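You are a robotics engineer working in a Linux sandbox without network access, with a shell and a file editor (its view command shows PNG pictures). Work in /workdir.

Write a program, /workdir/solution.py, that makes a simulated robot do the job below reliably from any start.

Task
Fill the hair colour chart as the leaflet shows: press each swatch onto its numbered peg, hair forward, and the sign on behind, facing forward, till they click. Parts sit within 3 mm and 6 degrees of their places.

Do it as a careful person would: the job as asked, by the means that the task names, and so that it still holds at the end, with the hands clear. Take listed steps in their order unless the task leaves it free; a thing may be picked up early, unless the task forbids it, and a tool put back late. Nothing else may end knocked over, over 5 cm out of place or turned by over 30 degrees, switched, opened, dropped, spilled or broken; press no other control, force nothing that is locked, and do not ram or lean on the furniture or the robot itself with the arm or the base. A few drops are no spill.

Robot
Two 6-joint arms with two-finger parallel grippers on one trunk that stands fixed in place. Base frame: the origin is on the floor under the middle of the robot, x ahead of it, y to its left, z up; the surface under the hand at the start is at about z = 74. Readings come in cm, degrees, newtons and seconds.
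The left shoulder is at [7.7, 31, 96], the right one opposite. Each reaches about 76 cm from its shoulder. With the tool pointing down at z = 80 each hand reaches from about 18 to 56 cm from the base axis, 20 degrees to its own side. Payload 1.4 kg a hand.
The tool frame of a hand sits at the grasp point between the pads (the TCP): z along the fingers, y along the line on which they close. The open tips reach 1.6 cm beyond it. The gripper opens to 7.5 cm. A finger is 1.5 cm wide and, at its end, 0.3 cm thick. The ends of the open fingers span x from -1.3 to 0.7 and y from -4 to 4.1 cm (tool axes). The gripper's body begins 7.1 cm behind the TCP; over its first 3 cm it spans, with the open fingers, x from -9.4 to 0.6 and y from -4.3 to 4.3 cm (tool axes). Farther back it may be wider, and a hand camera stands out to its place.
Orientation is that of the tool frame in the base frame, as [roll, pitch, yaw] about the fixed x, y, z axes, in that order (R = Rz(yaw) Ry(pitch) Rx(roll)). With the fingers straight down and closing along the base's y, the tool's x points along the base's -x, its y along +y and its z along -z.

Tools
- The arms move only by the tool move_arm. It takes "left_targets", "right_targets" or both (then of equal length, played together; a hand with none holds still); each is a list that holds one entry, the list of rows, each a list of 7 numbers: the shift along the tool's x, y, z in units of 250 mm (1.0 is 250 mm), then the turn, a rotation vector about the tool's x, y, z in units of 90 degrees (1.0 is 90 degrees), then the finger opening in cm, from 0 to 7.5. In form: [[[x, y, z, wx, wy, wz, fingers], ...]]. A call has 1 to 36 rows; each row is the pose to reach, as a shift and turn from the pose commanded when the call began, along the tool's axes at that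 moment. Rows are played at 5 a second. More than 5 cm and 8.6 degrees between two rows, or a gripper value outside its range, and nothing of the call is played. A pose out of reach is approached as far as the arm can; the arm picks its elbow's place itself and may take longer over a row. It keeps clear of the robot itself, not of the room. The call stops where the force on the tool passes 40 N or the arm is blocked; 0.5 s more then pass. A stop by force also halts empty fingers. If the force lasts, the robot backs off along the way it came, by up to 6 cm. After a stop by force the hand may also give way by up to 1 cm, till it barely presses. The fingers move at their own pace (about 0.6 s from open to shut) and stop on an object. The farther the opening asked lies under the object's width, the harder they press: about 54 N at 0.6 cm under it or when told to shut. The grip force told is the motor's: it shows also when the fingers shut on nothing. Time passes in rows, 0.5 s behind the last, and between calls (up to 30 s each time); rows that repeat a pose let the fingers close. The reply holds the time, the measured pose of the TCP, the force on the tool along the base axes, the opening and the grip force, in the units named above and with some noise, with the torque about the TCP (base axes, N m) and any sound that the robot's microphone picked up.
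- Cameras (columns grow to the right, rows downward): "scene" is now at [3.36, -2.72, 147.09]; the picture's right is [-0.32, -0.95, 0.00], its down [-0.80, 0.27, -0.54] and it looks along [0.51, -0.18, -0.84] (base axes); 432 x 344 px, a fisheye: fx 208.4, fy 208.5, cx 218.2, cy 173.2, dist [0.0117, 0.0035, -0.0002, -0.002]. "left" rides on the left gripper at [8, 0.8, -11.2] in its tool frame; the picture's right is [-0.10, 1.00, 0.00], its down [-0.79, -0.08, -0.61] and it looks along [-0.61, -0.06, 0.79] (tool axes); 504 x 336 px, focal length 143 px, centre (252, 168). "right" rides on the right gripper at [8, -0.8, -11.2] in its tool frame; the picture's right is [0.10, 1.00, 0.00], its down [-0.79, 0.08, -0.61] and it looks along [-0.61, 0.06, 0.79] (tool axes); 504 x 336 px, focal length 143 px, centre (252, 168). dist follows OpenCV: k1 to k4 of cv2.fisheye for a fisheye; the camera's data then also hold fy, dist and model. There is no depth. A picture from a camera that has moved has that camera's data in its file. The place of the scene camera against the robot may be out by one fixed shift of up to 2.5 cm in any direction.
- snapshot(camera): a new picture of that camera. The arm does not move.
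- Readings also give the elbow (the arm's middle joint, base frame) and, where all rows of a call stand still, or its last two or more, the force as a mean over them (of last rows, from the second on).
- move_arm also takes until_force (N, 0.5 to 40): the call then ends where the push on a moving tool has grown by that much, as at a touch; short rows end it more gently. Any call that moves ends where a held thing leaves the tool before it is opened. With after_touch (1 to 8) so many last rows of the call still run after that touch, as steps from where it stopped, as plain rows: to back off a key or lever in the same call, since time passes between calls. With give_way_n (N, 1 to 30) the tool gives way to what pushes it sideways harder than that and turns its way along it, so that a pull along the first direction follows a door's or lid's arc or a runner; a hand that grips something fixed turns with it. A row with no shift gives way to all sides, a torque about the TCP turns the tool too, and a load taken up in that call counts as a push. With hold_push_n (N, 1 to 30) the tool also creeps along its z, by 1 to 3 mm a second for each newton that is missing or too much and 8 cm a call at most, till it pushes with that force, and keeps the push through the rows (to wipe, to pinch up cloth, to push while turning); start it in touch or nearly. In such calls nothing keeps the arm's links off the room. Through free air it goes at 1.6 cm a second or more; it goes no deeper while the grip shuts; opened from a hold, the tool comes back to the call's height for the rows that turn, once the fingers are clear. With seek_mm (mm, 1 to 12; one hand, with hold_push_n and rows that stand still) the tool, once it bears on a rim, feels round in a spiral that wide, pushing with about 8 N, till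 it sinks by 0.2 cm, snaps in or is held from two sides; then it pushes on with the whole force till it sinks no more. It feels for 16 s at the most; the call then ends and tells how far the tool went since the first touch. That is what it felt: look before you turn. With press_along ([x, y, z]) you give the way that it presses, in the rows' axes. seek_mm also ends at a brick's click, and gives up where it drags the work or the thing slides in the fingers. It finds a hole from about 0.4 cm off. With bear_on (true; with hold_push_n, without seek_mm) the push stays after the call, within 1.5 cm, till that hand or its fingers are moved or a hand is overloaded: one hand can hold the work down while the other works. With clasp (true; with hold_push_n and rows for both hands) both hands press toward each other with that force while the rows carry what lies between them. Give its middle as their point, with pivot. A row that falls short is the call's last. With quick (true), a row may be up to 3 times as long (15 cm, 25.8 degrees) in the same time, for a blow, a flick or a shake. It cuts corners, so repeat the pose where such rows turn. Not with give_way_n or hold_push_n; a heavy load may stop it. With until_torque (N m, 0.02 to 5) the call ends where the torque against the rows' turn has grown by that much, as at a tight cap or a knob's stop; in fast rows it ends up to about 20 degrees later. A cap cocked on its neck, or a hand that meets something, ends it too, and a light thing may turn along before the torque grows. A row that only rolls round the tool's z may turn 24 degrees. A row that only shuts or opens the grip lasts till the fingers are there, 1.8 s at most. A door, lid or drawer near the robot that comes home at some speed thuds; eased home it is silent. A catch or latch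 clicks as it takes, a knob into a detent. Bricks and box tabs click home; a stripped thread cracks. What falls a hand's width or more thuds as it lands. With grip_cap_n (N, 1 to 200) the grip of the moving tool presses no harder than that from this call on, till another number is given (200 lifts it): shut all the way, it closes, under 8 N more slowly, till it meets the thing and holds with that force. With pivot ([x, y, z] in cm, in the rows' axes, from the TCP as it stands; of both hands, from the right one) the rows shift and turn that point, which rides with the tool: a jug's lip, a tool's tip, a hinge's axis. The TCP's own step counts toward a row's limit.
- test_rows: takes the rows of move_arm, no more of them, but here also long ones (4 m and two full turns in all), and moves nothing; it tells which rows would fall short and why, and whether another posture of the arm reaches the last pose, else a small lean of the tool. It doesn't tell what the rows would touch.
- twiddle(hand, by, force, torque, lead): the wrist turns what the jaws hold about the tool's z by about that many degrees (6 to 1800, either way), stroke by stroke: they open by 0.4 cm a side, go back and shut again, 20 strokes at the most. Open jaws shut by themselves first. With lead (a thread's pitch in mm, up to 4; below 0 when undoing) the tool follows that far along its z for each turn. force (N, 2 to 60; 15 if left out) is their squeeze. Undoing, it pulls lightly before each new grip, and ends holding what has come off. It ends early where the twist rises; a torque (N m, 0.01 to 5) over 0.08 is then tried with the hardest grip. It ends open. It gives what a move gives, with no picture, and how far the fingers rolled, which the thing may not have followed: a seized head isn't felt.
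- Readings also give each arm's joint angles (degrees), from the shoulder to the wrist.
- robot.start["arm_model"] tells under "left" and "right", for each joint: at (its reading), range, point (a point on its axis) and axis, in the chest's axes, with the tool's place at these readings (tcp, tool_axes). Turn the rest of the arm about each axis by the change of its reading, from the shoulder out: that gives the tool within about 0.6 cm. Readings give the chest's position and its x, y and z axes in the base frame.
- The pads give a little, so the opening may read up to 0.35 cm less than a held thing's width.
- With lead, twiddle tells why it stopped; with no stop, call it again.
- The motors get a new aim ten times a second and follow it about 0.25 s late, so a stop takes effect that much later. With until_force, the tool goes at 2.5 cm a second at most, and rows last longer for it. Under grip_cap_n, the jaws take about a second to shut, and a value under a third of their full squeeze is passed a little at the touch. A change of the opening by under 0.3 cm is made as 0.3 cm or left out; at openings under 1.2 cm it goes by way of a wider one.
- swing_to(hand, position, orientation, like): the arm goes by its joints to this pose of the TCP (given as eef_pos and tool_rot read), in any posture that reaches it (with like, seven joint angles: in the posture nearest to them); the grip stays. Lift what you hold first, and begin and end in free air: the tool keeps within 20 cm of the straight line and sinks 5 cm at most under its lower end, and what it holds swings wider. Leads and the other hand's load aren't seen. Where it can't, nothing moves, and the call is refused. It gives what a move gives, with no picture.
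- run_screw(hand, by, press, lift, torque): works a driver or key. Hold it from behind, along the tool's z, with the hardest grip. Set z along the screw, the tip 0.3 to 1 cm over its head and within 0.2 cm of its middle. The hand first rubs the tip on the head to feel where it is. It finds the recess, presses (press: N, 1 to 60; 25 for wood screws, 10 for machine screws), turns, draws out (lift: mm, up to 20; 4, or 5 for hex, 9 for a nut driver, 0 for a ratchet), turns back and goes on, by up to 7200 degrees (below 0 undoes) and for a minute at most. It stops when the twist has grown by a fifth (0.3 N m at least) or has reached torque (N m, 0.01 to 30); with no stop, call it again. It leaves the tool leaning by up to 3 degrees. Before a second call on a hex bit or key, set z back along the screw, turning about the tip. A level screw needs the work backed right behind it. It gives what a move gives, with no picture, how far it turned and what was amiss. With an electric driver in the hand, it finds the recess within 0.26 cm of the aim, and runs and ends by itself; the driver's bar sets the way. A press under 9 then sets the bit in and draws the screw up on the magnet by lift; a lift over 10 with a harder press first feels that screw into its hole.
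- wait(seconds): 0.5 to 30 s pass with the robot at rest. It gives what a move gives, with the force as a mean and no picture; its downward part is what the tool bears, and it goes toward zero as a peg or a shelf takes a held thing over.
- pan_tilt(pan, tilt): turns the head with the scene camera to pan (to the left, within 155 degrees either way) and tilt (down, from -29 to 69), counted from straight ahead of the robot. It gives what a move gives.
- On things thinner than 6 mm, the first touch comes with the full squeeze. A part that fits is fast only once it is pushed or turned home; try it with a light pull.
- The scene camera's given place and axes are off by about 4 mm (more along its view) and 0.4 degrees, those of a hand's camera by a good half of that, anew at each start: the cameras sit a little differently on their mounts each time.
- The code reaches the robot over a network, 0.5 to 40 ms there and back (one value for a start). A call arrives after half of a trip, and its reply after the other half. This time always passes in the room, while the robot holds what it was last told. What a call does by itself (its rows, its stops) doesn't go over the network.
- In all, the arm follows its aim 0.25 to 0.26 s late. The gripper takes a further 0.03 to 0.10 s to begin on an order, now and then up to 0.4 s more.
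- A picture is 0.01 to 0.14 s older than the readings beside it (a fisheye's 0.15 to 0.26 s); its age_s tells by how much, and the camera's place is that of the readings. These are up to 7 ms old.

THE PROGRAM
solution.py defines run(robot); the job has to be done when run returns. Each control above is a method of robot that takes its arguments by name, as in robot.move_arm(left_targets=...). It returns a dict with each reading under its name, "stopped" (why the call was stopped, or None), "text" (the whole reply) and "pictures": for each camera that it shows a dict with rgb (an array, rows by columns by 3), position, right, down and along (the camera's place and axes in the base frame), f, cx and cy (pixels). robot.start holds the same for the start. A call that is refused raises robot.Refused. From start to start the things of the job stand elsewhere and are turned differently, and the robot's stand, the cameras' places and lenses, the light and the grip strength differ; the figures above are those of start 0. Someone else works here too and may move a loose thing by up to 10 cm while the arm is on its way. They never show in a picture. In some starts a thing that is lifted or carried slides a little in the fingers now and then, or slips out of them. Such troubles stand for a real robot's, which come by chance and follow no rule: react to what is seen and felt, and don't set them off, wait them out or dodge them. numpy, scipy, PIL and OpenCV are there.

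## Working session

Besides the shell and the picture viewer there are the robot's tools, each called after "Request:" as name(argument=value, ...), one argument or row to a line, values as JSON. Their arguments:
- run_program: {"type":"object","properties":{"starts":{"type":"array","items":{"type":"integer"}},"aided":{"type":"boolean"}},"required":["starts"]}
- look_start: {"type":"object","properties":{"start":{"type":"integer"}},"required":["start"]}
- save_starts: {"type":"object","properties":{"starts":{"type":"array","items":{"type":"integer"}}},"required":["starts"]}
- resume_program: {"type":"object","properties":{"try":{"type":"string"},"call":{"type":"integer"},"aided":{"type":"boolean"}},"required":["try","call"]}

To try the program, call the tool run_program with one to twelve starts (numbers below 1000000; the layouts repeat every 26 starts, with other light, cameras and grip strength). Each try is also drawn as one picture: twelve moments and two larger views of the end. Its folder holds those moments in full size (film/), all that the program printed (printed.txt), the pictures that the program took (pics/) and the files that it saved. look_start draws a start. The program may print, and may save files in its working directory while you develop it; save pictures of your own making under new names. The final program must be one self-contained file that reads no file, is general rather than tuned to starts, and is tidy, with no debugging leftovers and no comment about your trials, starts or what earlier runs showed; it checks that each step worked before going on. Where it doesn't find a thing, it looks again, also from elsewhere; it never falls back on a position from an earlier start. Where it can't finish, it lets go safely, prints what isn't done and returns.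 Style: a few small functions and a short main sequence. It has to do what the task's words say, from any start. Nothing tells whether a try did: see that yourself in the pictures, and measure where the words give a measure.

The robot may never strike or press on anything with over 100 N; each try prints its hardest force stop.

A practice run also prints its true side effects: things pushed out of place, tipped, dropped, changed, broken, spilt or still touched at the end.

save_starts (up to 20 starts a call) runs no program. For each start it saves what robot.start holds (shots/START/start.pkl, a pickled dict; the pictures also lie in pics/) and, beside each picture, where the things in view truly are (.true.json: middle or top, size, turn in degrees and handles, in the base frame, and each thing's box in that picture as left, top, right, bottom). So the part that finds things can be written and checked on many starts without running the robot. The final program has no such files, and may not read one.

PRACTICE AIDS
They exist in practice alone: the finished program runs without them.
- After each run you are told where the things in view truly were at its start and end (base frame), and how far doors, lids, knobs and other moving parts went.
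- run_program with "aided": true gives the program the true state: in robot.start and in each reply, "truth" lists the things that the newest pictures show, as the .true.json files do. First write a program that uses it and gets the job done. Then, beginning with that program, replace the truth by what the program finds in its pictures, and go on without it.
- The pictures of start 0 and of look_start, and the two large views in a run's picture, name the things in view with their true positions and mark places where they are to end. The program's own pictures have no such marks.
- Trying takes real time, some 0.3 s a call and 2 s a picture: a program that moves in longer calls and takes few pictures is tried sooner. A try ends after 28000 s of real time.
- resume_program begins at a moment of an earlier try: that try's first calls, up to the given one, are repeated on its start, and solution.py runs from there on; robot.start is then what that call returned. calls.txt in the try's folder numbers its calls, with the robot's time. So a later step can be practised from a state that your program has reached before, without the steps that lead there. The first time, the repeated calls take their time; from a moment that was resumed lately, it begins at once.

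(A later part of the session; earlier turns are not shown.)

```bash
cd /workdir; ls dev; wc -l dev/p[1-8]_*.py
```

```text
G.json
bak1
bak2
base.py
clipfit.py
ed.py
ex1.py
ex10.py
ex11.py
ex2.py
ex3.py
ex4.py
ex5.py
ex6.py
ex7.py
ex8.py
ex9.py
exc.py
fingfit.py
fitall.py
hook.py
kfit.py
kin.py
lay.py
lg.py
mk.sh
mont.py
p1_geometry.py
p2_vision.py
p3_arm.py
p4_survey.py
p5_table.py
p6_plan.py
p7_skills.py
p8_main.py
plot.py
reach.py
reach2.py
rect.py
sm.py
stiff.py
t1.py
t10.py
t11.py
t12.py
t13.py
t14.py
t15.py
t16.py
t17.py
t18.py
t19.py
t2.py
t3.py
t4.py
t5.py
t6.py
t7.py
t8.py
t9.py
t_col.py
t_plan.py
t_sv.py
t_sw.py
views.pkl
vis0.py
vis1.py
vw.py
  171 dev/p1_geometry.py
  206 dev/p2_vision.py
  166 dev/p3_arm.py
  114 dev/p4_survey.py
  119 dev/p5_table.py
  192 dev/p6_plan.py
  415 dev/p7_skills.py
  117 dev/p8_main.py
 1500 total
```

```bash
cd /workdir/dev; cat p1_geometry.py p2_vision.py p3_arm.py
```

```text
"""Fill the hair colour chart: twelve swatches and the sign are pressed onto their pegs.

The head camera maps the table. Each arm calibrates itself on the board, and its hand camera
guides every grasp and insertion. Units are cm and degrees; poses are 4 x 4 matrices.
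"""
import contextlib
import copy
import itertools
from collections import namedtuple

import cv2
import numpy as np
from scipy.optimize import least_squares, linear_sum_assignment
from scipy.spatial.transform import Rotation

# ---------------------------------------------------------------- the things of the job

TABLE_Z = 74.0
BOARD_SIZE = (31.0, 23.0, 1.4)      # frame: middle of the top, x to the right, y to the back
BOARD_Z = TABLE_Z + BOARD_SIZE[2]
PEG_SIZE = (1.36, 0.58, 0.64)
PEG_TOP = 0.8                       # a part that misses its peg rests at this height
CLIP_SIZE = (2.6, 1.8, 1.8)         # frame: middle of the underside, hair along -y
HAIR_END = -6.5
HAIR_DROOP = 10                     # upside down, a swatch tips onto its hair by this angle
SIGN_FOOT = (17.0, 2.2, 1.8)        # frame: middle of the underside, lettering towards -y
SIGN_PANEL = (16.9, 0.5, 5.0)
SIGN_HEIGHT = SIGN_FOOT[2] + SIGN_PANEL[2]

# In the leaflet's order: the back row from the left, then the front row.
SWATCHES = ("black", "chestnut", "copper", "golden", "platinum", "slate grey",
            "cherry red", "rose pink", "violet", "ink blue", "teal", "moss green")
HAIR_SWEEP = dict(zip(SWATCHES, (0.15, -0.06, 0.06, -0.11, 0.1, -0.33, 0.05, 0.03, -0.09, -0.14, 0.03, -0.1)))   # x per length
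SIGN = "sign"
PLACES = {name: ((i % 6 - 2.5) * 4.9, 5.8 if i < 6 else -3.6, 0.0) for i, name in enumerate(SWATCHES)}
PLACES[SIGN] = (0.0, 9.9, 0.0)
SIGN_PEGS = ((-5.0, 9.9, 0.0), (5.0, 9.9, 0.0))
DOT_OFFSET, DOT_RADIUS = -5.0, 0.9
# How a swatch lies; a stranded one is on the board or across other things.
UPRIGHT, ON_SIDE, UPSIDE_DOWN, STRANDED = range(4)


class Setback(Exception):
    """A step did not work; the caller looks again and retries."""


# ---------------------------------------------------------------- poses

def pose(turn=(0, 0, 0), shift=(0, 0, 0)):
    """Pose(s) from rotation vector(s) and shift(s)."""
    turn, shift = np.broadcast_arrays(np.asarray(turn, float), np.asarray(shift, float))
    T = np.zeros(turn.shape[:-1] + (4, 4))
    T[..., :3, :3] = Rotation.from_rotvec(np.radians(turn.reshape(-1, 3))).as_matrix().reshape(T[..., :3, :3].shape)
    T[..., :3, 3], T[..., 3, 3] = shift, 1
    return T


def at(x=0.0, y=0.0, z=0.0, yaw=0.0):
    x, y, z, yaw = np.broadcast_arrays(x, y, z, yaw)
    return pose(np.stack([0 * yaw, 0 * yaw, yaw], -1), np.stack([x, y, z], -1))


def from_vector(v):
    return pose(v[..., :3], v[..., 3:])


def to_vector(T):
    return np.r_[np.degrees(Rotation.from_matrix(T[:3, :3]).as_rotvec()), T[:3, 3]]


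def inv(T):
    return np.linalg.inv(T)


def carry(T, points):
    """Points mapped by a pose, or by each of a stack of poses."""
    moved = np.asarray(points, float) @ np.swapaxes(T[..., :3, :3], -1, -2)
    return moved + (T[..., None, :3, 3] if T.ndim > 2 else T[:3, 3])


def yaw_of(T):
    return np.degrees(np.arctan2(T[1, 0], T[0, 0]))


def levelled(T, z):
    return at(T[0, 3], T[1, 3], z, yaw_of(T))


def around(T, shift, turn, steps):
    """Poses on a grid round T, shifted and turned on the table."""
    moves = grid(span(shift, shift / steps), span(shift, shift / steps), span(turn, turn / steps))
    return at(*(T[:3, 3] + moves * (1, 1, 0)).T, moves[:, 2]) @ at(*-T[:3, 3]) @ T


def gap(A, B):
    """Distance and angle between two poses."""
    v = to_vector(inv(A) @ B)
    return np.linalg.norm(v[3:]), np.linalg.norm(v[:3])


def grid(*axes):
    return np.array(list(itertools.product(*axes)), float)


def span(half, step):
    return np.arange(-round(half / step), round(half / step) + 1) * step


# ---------------------------------------------------------------- the arm's kinematics

SIDES = {"left": 1, "right": -1}
JOINT_AXES = (2, 1, 1, 1, 0, 2)
LINKS = np.array([[2, 0, 0], [0, 0, 26.4], [-6, 0, 24.5], [0, 0, 7.4], [0, 0, 0], [4.39, 0, 16.62]])
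LINK_LOADS = ((1, 1.5, (0, 0, 13)), (2, 1.0, (-4, 0, 12)), (3, 0.9, (0, 0, 7)), (5, 0.75, (1.5, 0, 6)))
JOINT_LOW = np.array([-100, -25, 27, -84, -80, -113])
JOINT_HIGH = np.array([100, 105, 160, 85, 80, 113])
EASY_LOW = JOINT_LOW + (0, 0, 12, 0, 0, 0)      # with a straighter elbow the hand is not where it reads


def link_frames(q):
    """Frames of the six links and of the tool, seen from the arm's base."""
    frames, T = [], np.eye(4)
    for angle, axis, link in zip(q, JOINT_AXES, LINKS):
        T = T @ pose(np.eye(3)[axis] * angle)
        frames.append(T)
        T = T @ pose(shift=link)
    return frames + [T]


def forward(q):
    return link_frames(q)[-1]


def inverse(T):
    """Joint angles for tool pose(s) seen from the arm's base; out of reach, the elbow passes its limit."""
    R = T[..., :3, :3]
    wrist = T[..., :3, 3] - R @ LINKS[5]
    swing = np.arctan2(wrist[..., 1], wrist[..., 0])
    c, s = np.cos(swing)[..., None], np.sin(swing)[..., None]
    out, side, up = c * R[..., 0, :] + s * R[..., 1, :], c * R[..., 1, :] - s * R[..., 0, :], R[..., 2, :]
    pitch = np.arctan2(out[..., 2], up[..., 2]) % (2 * np.pi)
    r = np.hypot(wrist[..., 0], wrist[..., 1]) - LINKS[0, 0] - LINKS[3, 2] * np.sin(pitch)
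    h = wrist[..., 2] - LINKS[3, 2] * np.cos(pitch)
    a, b = np.linalg.norm(LINKS[1:3], axis=1)
    crook = np.arctan2(-LINKS[2, 0], LINKS[2, 2])
    elbow = crook + np.arccos(np.clip((r * r + h * h - a * a - b * b) / (2 * a * b), -1, 1))
    bend = np.maximum(elbow, np.radians(JOINT_LOW[2] - 1)) - crook
    shoulder = np.arctan2(r, h) - np.arctan2(b * np.sin(bend), a + b * np.cos(bend))
    lean, roll = np.arcsin(np.clip(-side[..., 2], -1, 1)), np.arctan2(side[..., 0], side[..., 1])
    return np.degrees(np.stack([swing, shoulder, elbow, pitch - shoulder - bend - crook, lean, roll], -1))


def joint_margin(q, low=EASY_LOW):
    return np.minimum(q - low, JOINT_HIGH - q).min(-1)


def jacobian(q):
    """Tool shift per degree of each joint."""
    frames = link_frames(q)
    return np.radians([np.cross(T[:3, axis], frames[-1][:3, 3] - T[:3, 3])
                       for T, axis in zip(frames, JOINT_AXES)]).T


def weight_torques(q):
    """Torques (N m) that the arm's own weight puts on its joints."""
    frames = link_frames(q)
    weights = [(link, carry(frames[link], point), mass) for link, mass, point in LINK_LOADS]
    return np.array([sum(mass * np.cross(point - T[:3, 3], [0, 0, -0.098]) @ T[:3, axis]
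                         for link, point, mass in weights if link >= joint)
                     for joint, (T, axis) in enumerate(zip(frames, JOINT_AXES))])


# ---------------------------------------------------------------- fitting edge models to hand camera pictures
# An edge sample is a row: point (3), direction (3), polarity. Outlines run anticlockwise as the
# camera sees them; polarity is 1 where the outside is brighter, -1 where darker, 0 where unknown.

Fit = namedtuple("Fit", "pose share count")


def line(a, b, count, polarity):
    a, b = np.asarray(a, float), np.asarray(b, float)
    points = a + (np.arange(count)[:, None] + 0.5) / count * (b - a)
    return np.c_[points, np.tile((b - a) / np.linalg.norm(b - a), (count, 1)), np.full(count, polarity)]


def box_edges(foot, size, eye, polarity, pitch=0.3, inset=0.2, face=None):
    """Silhouette of a box standing on `foot`, or the outline of its one face (axis, sign)."""
    half, unit = np.array(size) / 2, np.eye(3)
    centre = foot + unit[2] * half[2]
    faces = [(axis, sign) for axis in range(3) for sign in (-1, 1)]
    seen = [face] if face else [(a, s) for a, s in faces if s * (eye[a] - centre[a]) > half[a]]
    edges = []
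    for (a, s), (b, t) in itertools.product(seen, faces):
        if a != b and (b, t) not in seen:
            middle = centre + unit[a] * s * half[a] + unit[b] * t * half[b]
            length = max(half[3 - a - b] - inset, 0.05)
            along = np.cross(unit[a] * s, unit[b] * t) * length
            edges.append(line(middle - along, middle + along, int(np.ceil(2 * length / pitch)), polarity))
    return np.vstack(edges)


def board_edges(eye, filled=()):
    """The board's white top, the fields, dots and pegs that no part covers, and the sides of seated clips."""
    edges = [box_edges((0, 0, 0), (30.85, 22.9, 0), eye, -1, 0.8, 0.5, (2, 1))]
    if SIGN not in filled:
        edges += [box_edges(peg, PEG_SIZE, eye, 1) for peg in SIGN_PEGS]
    c, s = np.cos(np.arange(12) * np.pi / 6), np.sin(np.arange(12) * np.pi / 6)
    for name in SWATCHES:
        x, y, _ = place = PLACES[name]
        if name not in filled:
            edges.append(box_edges(place, PEG_SIZE, eye, 1))
            edges.append(box_edges((x, y - 2.8, 0), (4.05, 8.45, 0), eye, 1, 1.5, 0.6, (2, 1)))
            if name != "platinum":
                edges.append(np.c_[x + DOT_RADIUS * c, y + DOT_OFFSET + DOT_RADIUS * s, 0 * c, -s, c, 0 * c, 1 + 0 * c])
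        elif (distance := np.linalg.norm(eye - place)) < 24:
            sides = [box_edges(place, CLIP_SIZE, eye, 1, 0.5, 0.3, (axis, sign))
                     for axis, sign in ((0, -1), (0, 1), (1, 1)) if sign * (eye - place)[axis] > 0.35 * distance]
            edges += [side[side[:, 5] == 0] for side in sides]
    return unhidden(np.vstack(edges), eye, [PLACES[name][:2] for name in filled if name != SIGN])


def unhidden(edges, eye, swatches):
    """The edge samples that no seated swatch hides from the eye."""
    for height, front in ((0.5, -6.4), (1.0, -5.8), (1.5, -4.5), (1.75, -0.9)):
        rise = (height - edges[:, 2:3]) / (eye[2] - edges[:, 2:3])
        x, y = ((edges[:, :2] + rise * (eye[:2] - edges[:, :2]))[:, None] - np.reshape(swatches, (-1, 2))).T
        edges = edges[(rise[:, 0] < 0) | ~((np.abs(x) < 1.35) & (y > front) & (y < 0.95)).any(0)]
    return edges


def drooped(points):
    return carry(at(y=-0.9) @ pose((HAIR_DROOP, 0, 0)) @ at(y=0.9), points)


def part_edges(name, eye, posture=UPRIGHT):
    """A part's clear edges: the clip's white top, or the outlines of the sign's dark foot and its panel."""
    if name != SIGN:
        edges = box_edges((0, 0, 0), CLIP_SIZE[::-1 if posture == ON_SIDE else 1], eye, -1, 0.25, 0.2, (2, 1))
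        return np.c_[drooped(edges[:, :3]), edges[:, 3:]] if posture == UPSIDE_DOWN else edges
    panel = (0, 0, SIGN_FOOT[2]), SIGN_PANEL, eye
    foot = box_edges((0, 0, 0), SIGN_FOOT, eye, 1, 0.4)
    sight = foot[:, :3] - eye
    x, _, z = (eye + sight * (-eye[1] / sight[:, 1:2])).T
    foot = foot[(foot[:, 1] * eye[1] > 0) | (np.abs(x) > SIGN_FOOT[0] / 2 + 0.3) | (z > SIGN_HEIGHT + 0.5)]
    side = np.sign(eye[1])
    face = box_edges(*panel, -side, 0.5, 0.3, (1, side))
    if posture != UPRIGHT:
        return np.vstack([foot, face[face[:, 2] > SIGN_FOOT[2] + 1]])
    return np.vstack([foot, box_edges(*panel, -1, 0.5, 0.2, (2, 1)), face[(face[:, 3] == 0) & (eye[1] < -3)]])


def finger_edges(opening):
    edges = []
    for side in (1, -1):
        for ends in (((-0.98, 0, 1.0), (-2.77, 0, -1.5)), ((0.6, 0.55, -0.2), (0.6, 0.3, 1.2)),
                     ((0.6, 1.7, -3.5), (0.6, 0.85, -1.5))):
            a, b = (np.add(ends, (0, opening / 2, 0)) * (1, side, 1))[::side]
            edges.append(line(a, b, 10, 1))
    return np.vstack(edges)


def corners(foot, size):
    return foot + grid((-0.5, 0.5), (-0.5, 0.5), (0, 1)) * size


def gripper_hulls(opening):
    """Convex pieces of the gripper as its camera sees them, in the tool frame."""
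    finger = np.array([(0.6, 0, 1.7), (0.6, 0.3, 1.7), (-0.6, 0, 1.7), (-4.3, 0, -3.5), (0.6, 0, -6),
                       (0.6, 2.9, -5.8), (0.6, 2.4, -4.6), (-4.3, 2.9, -7)]) + (0, opening / 2, 0)
    return [finger, finger * (1, -1, 1), corners((-4.4, 0, -14), (10, 9.5, 8.4))]


def part_hulls(name, T):
    if name == SIGN:
        hulls = [corners((0, 0, 0), SIGN_FOOT), corners((0, 0, SIGN_FOOT[2]), SIGN_PANEL)]
    else:
        hulls = [corners((0, 0, 0), CLIP_SIZE), hair_hull(name)]
    return [carry(T, hull) for hull in hulls]


def hair_hull(name):
    return np.array([(side * half + HAIR_SWEEP[name] * (-y - 0.9), y, z) for side in (-1, 1) for half, y, top in
                     ((0.8, -0.9, 1.3), (1.3, -3.0, 1.6), (1.3, -4.8, 1.5), (0.7, HAIR_END, 1.0)) for z in (0.2, top)])


def sample(image, pixels):
    flat = pixels.reshape(-1, pixels.shape[-2], 2).astype(np.float32)
    values = cv2.remap(image, flat[..., 0], flat[..., 1], cv2.INTER_LINEAR, borderMode=cv2.BORDER_REPLICATE)
    return values.reshape(pixels.shape[:-1] + image.shape[2:])


class View:
    """A pinhole picture, with the camera's pose and a mask of what is in the way."""

    def __init__(self, picture, camera):
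        self.camera, self.f = camera, picture["f"]
        self.centre = np.array([picture["cx"], picture["cy"]]) - 0.5
        self.rgb = cv2.GaussianBlur(np.asarray(picture["rgb"], np.float32), (0, 0), 0.6)
        self.grey = self.rgb @ np.float32([0.5, 0.35, 0.15])
        self.hidden = np.zeros(self.grey.shape, np.uint8)

    def project(self, T, points):
        p = carry(inv(self.camera) @ T, points)
        return p[..., :2] / np.maximum(p[..., 2:], 0.5) * self.f + self.centre

    def eye(self, T):
        return (inv(T) @ self.camera)[:3, 3]

    def covered(self, hulls, rim=1):
        """Mask of what these convex hulls (world points) cover."""
        mask = np.zeros_like(self.hidden)
        for hull in hulls:
            if carry(inv(self.camera), hull)[:, 2].max() > 1:
                outline = cv2.convexHull(np.round(self.project(np.eye(4), hull)).astype(np.int32))
                cv2.fillConvexPoly(mask, outline, 1)
                cv2.polylines(mask, [outline], True, 1, rim)
        return mask

    def without(self, hulls):
        """A copy in which these hulls are masked too."""
        view = copy.copy(self)
        view.hidden = self.hidden | self.covered(hulls, 3)
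        return view

    def shows(self, pixels):
        size = np.array(self.grey.shape[::-1])
        index = np.clip(np.round(pixels), 0, size - 1).astype(int)
        return ((pixels > 4) & (pixels < size - 5)).all(-1) & (self.hidden[index[..., 1], index[..., 0]] == 0)

    def outline(self, T, edges):
        """Pixels and outward normals of edge samples."""
        pixels = self.project(T, edges[:, :3])
        along = self.project(T, edges[:, :3] + 0.01 * edges[:, 3:6]) - pixels
        return pixels, along[..., ::-1] * (-1, 1) / (np.linalg.norm(along, axis=-1, keepdims=True) + 1e-9)

    def find_edges(self, pixels, normals, polarity, reach):
        """Offset along each normal to the clearest edge within reach, and its contrast."""
        offsets = np.arange(-reach - 1, reach + 1.01, 0.5)
        rays = pixels[:, None] + offsets[:, None] * normals[:, None]
        profile = np.mean([sample(self.grey, rays + k * (normals[:, None, ::-1] * (1, -1))) for k in (-0.7, 0, 0.7)], 0)
        slope = profile[:, 2:] - profile[:, :-2]
        slope = np.where(polarity[:, None] == 0, np.abs(slope), slope * polarity[:, None])
        a, b, c, offsets = slope[:, :-2], slope[:, 1:-1], slope[:, 2:], offsets[2:-2]
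        peaks = b * (b >= a) * (b >= c)
        best = np.arange(len(b)), np.argmax(peaks * np.exp(-0.5 * (offsets / reach) ** 2), 1)
        vertex = (a - c)[best] / np.minimum((a - 2 * b + c)[best], -1e-6) / 4
        return offsets[best[1]] + np.clip(vertex, -0.5, 0.5), peaks[best]

    def edge_scores(self, poses, edges, blur):
        """How well the edges lie on the picture's contrasts, for each pose."""
        grey = cv2.GaussianBlur(np.log(self.grey + 15), (0, 0), blur)
        slopes = np.dstack(np.gradient(grey)[::-1]) * blur
        scores = []
        for chunk in np.array_split(poses, 1 + len(poses) * len(edges) // 200000):
            pixels, normals = self.outline(chunk, edges)
            slope = (sample(slopes, pixels) * normals).sum(-1) * edges[:, 6]
            scores.append((np.clip(slope, -0.06, 0.06) * self.shows(pixels)).mean(-1))
        return np.concatenate(scores)

    def fit(self, expected, edges, spread, start=None, reaches=(3, 2, 1.5, 1.5)):
        """The pose that lays the edges on the picture; `spread` is how far it may be from `expected`."""
        v = np.zeros(6) if start is None else to_vector(inv(expected) @ start)
        prior = np.diag(1 / np.square(spread))
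        for reach in reaches:
            pixels, normals = self.outline(expected @ from_vector(v), edges)
            offset, contrast = self.find_edges(pixels, normals, edges[:, 6], reach)
            shown, found = self.shows(pixels), pixels + offset[:, None] * normals
            trust = shown * np.clip((contrast - 1.5) / 5, 0, 1)
            for _ in range(3):
                trials = expected @ from_vector(v + np.vstack([np.zeros(6), 1e-3 * np.eye(6)]))
                misses = ((self.project(trials, edges[:, :3]) - found) * normals).sum(-1)
                J, miss = (misses[1:] - misses[0]) / 1e-3, misses[0]
                weight = trust / (1 + (3 * miss / reach) ** 2) / 0.4 ** 2
                v = v - np.linalg.solve((J * weight) @ J.T + prior, (J * weight) @ miss + prior @ v)
        count = int(((trust > 0.2) & (np.abs(miss) < 0.8)).sum())
        return Fit(expected @ from_vector(v), count / max(shown.sum(), 1), count)


# ---------------------------------------------------------------- one arm

STIFFNESS = np.array([1.2, 1.2, 1.2, 0.17, 0.17, 0.17])        # N m per degree
FRICTION = np.array([0.21, 0.8, 0.48, 0.39, 0.3, 0.3])         # degrees by which a joint trails its aim
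MOUNT_SPREAD = (0.15, 0.15, 0.15, 0.2, 0.2, 0.3)
# Calibration: base pose (6), joint zeros (6), sag of three joints per N m, play of the base joint.
ERROR_SPREAD = np.array([0.15, 0.15, 0.05, 2.5, 2.5, 0.4, 1, 0.7, 0.7, 3, 3, 3, 0.06, 0.06, 0.15, 0.1])
ERROR_MEAN = np.array([0] * 12 + [0.07, 0.05, 0.05, 0.22])


def yielding(q):
    """Degrees by which each joint's aim must lead it, per newton that the tool is to exert."""
    return np.degrees(jacobian(q).T) / 100 / STIFFNESS[:, None]


def camera_pose(picture):
    axes = np.array([picture["right"], picture["down"], picture["along"]], float).T
    return pose(np.degrees(Rotation.from_matrix(axes).as_rotvec()), picture["position"])


class Arm:
    """Moves by joint angles, making up for the joints' friction and for what the readings miss."""

    def __init__(self, robot, side):
        self.robot, self.side = robot, side
        self.home = at(6, 30 * SIDES[side], 96)
        self.error = ERROR_MEAN.astype(float)
        self.q, self.lag, self.clicks = None, 0.0, 0
        self.load, self.held, self.posture = None, None, UPRIGHT    # the part held, its pose in the tool frame, how it lay
        self.as_taken, self.trusted, self.slides, self.parked = None, False, 0, False
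        self.read(robot.start)
        self.aim, self.grip = self.q, min(self.opening, 7.5)
        self.mount = inv(self.home @ forward(self.q)) @ camera_pose(robot.start["pictures"][side])

    def read(self, reply):
        a, sign = np.array(reply[self.side + "_joint angles"]), SIDES[self.side]
        q = np.array([-sign * a[0], a[1], a[3], a[4], -sign * (a[5] - 90), -sign * a[6]])
        miss = reply[self.side + "_eef_pos"] - (self.home @ forward(q))[:3, 3]
        q = q + np.linalg.pinv(jacobian(q), 0.05) @ miss
        if self.q is not None:
            self.lag = np.clip(self.lag - (q[0] - self.q[0]) / max(self.error[15], 0.05), -1, 1)
        self.q, self.opening, self.reply = q, reply[self.side + "_width"], reply
        self.clicks += sum(str(reply.get("heard")).count(sound) for sound in ("snap", "click"))

    def flex(self, q, error):
        """True joint angles less the read ones, without the base joint's play."""
        return error[6:12] + np.r_[0, error[12:15] * weight_torques(q)[1:4], 0, 0]

    def true_pose(self, q, lag=0.0, error=None):
        error = self.error if error is None else error
        angles = q + self.flex(q, error) + np.eye(6)[0] * lag * error[15]
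        return self.home @ from_vector(error[:6]) @ forward(angles)

    @property
    def tool(self):
        return self.true_pose(self.q, self.lag)

    def joints_for(self, T):
        """Joint readings at which the tool is truly at T (one pose or a stack)."""
        q = inverse(inv(self.home @ from_vector(self.error[:6])) @ T)
        return q - self.flex(q if q.ndim == 1 else np.array([0, 50, 60, 60, 0, 0]), self.error)

    def play(self, aims, grip=None):
        """Send joint aims to the motors, as rows no longer than the robot takes."""
        self.grip, self.parked = self.grip if grip is None else float(np.clip(grip, 0, 7.5)), False
        path = [self.aim]
        for aim in np.clip(aims, JOINT_LOW - 1, JOINT_HIGH + 1):
            distance, angle = gap(forward(path[-1]), forward(aim))
            count = 1 + int(max(distance / 3.5, angle / 6, np.abs(aim - path[-1]).max() / 6))
            path += list(np.linspace(path[-1], aim, count + 1)[1:])
        for first in range(1, len(path), 36):
            chunk = path[first:first + 36]
            steps = [to_vector(inv(forward(self.aim)) @ forward(aim)) for aim in chunk]
            rows = [[*map(float, v[3:] / 25), *map(float, v[:3] / 90), self.grip] for v in steps]
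            self.read(self.robot.move_arm(**{self.side + "_targets": [rows]}))
            self.aim = self.q if self.reply["stopped"] else chunk[-1]
            if self.reply["stopped"]:
                raise Setback(f"the {self.side} arm was stopped: {self.reply['stopped']}")

    def drag(self, step):
        """How far the aim must lead the joints to move them by this step."""
        friction = FRICTION * (1 + 0.06 * np.eye(6)[1] * (weight_torques(self.q)[1] - 10))
        return friction * np.clip(step / 0.08, -1, 1)

    def glide(self, path, grip=None, hold=1, lead=0.0):
        """Move through joint positions; with a lead, the motors bear on whatever is in touch."""
        if joint_margin(path[-1], JOINT_LOW) < -2.5:
            raise Setback(f"the {self.side} arm cannot reach that far")
        aims = [q + lead + self.drag(q - previous) for q, previous in zip(path, [self.q, *path])]
        self.play(aims + aims[-1:] * hold, grip)

    def joints_to(self, T):
        """Like joints_for, but taking up the base joint's play from where it is now."""
        q = self.joints_for(T)
        step = q[0] - (self.q[0] + self.lag * self.error[15])
        q[0] = self.q[0] if abs(step) < 0.05 else q[0] + np.sign(step) * self.error[15]
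        return q

    def within_reach(self, T):
        """T, drawn towards the arm's base as far as the elbow needs."""
        inward = (self.home - T)[:2, 3] / np.linalg.norm((self.home - T)[:2, 3])
        poses = at(*np.outer(inward, np.arange(0, 12, 0.2))) @ T
        return poses[np.argmax(self.joints_for(poses)[:, 2] > EASY_LOW[2] + 3)]

    def straight(self, T, grip=None, lead=0.0):
        """Move the tool along a straight line."""
        start = self.tool
        v = to_vector(inv(start) @ T)
        count = 1 + int(max(np.linalg.norm(v[3:]) / 1.5, np.linalg.norm(v[:3]) / 4.5))
        self.glide([self.joints_to(start @ from_vector(v * k / count)) for k in range(1, count + 1)], grip, 0, lead)

    def rise(self, height):
        self.straight(self.within_reach(at(z=height) @ self.tool))

    def settle(self, T, tolerance, tries=4):
        """Close in on T, urging on the joints that stick; returns the distance left."""
        lead = np.zeros(6)
        for attempt in range(tries):
            distance, angle = gap(self.tool, T)
            if distance < tolerance and angle < 1:
                break
            if attempt == 2 and distance > 0.4:
                self.rest()
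            step = self.joints_to(T) - self.q
            self.straight(T, lead=lead)
            left = self.joints_to(T) - self.q
            lead = np.where(left * step > 0, lead + np.clip(0.7 * left, -0.5, 0.5), 0)
        return gap(self.tool, T)[0]

    def set_grip(self, opening):
        self.play([self.q] * 4, opening)

    def rest(self):
        """Tell the robot the present pose outright, so that rows count from a known aim."""
        T = self.home @ forward(self.q)
        angles = Rotation.from_matrix(T[:3, :3]).as_euler("xyz", degrees=True)
        self.aim = self.q
        self.read(self.robot.swing_to(hand=self.side, position=T[:3, 3].tolist(), orientation=angles.tolist(),
                                      like=self.reply[self.side + "_joint angles"]))

    def look(self, masked=True):
        self.play([self.q])
        if self.q[2] < EASY_LOW[2] + 6:      # the camera of a stretched arm is slow to come to rest
            self.read(self.robot.wait(seconds=2))
        view = View(self.robot.snapshot(camera=self.side)["pictures"][self.side], self.tool @ self.mount)
        return view.without([carry(self.tool, hull) for hull in gripper_hulls(self.opening)] if masked else [])

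    def find_fingers(self):
        """Correct the camera's mount by where it sees the fingers."""
        fit = self.look(masked=False).fit(self.tool, finger_edges(self.opening), MOUNT_SPREAD, reaches=(6, 4, 3, 2, 1.5))
        if fit.share > 0.75:
            self.mount = inv(fit.pose) @ self.tool @ self.mount
        return fit.share > 0.75

    def calibrate(self, sightings):
        """Fit the arm's errors to (joints, play, true tool pose) triples; returns each one's misfit."""
        def misfits(error):
            return np.array([to_vector(inv(self.true_pose(q, lag, error)) @ T) for q, lag, T in sightings])

        def residuals(error):
            return np.r_[(misfits(error) / (0.15, 0.15, 0.15, 0.07, 0.07, 0.07)).ravel(), (error - ERROR_MEAN) / ERROR_SPREAD]

        self.error = least_squares(residuals, self.error, loss="soft_l1", f_scale=1.5, max_nfev=20).x
        return np.linalg.norm(misfits(self.error)[:, 3:], axis=1)
```

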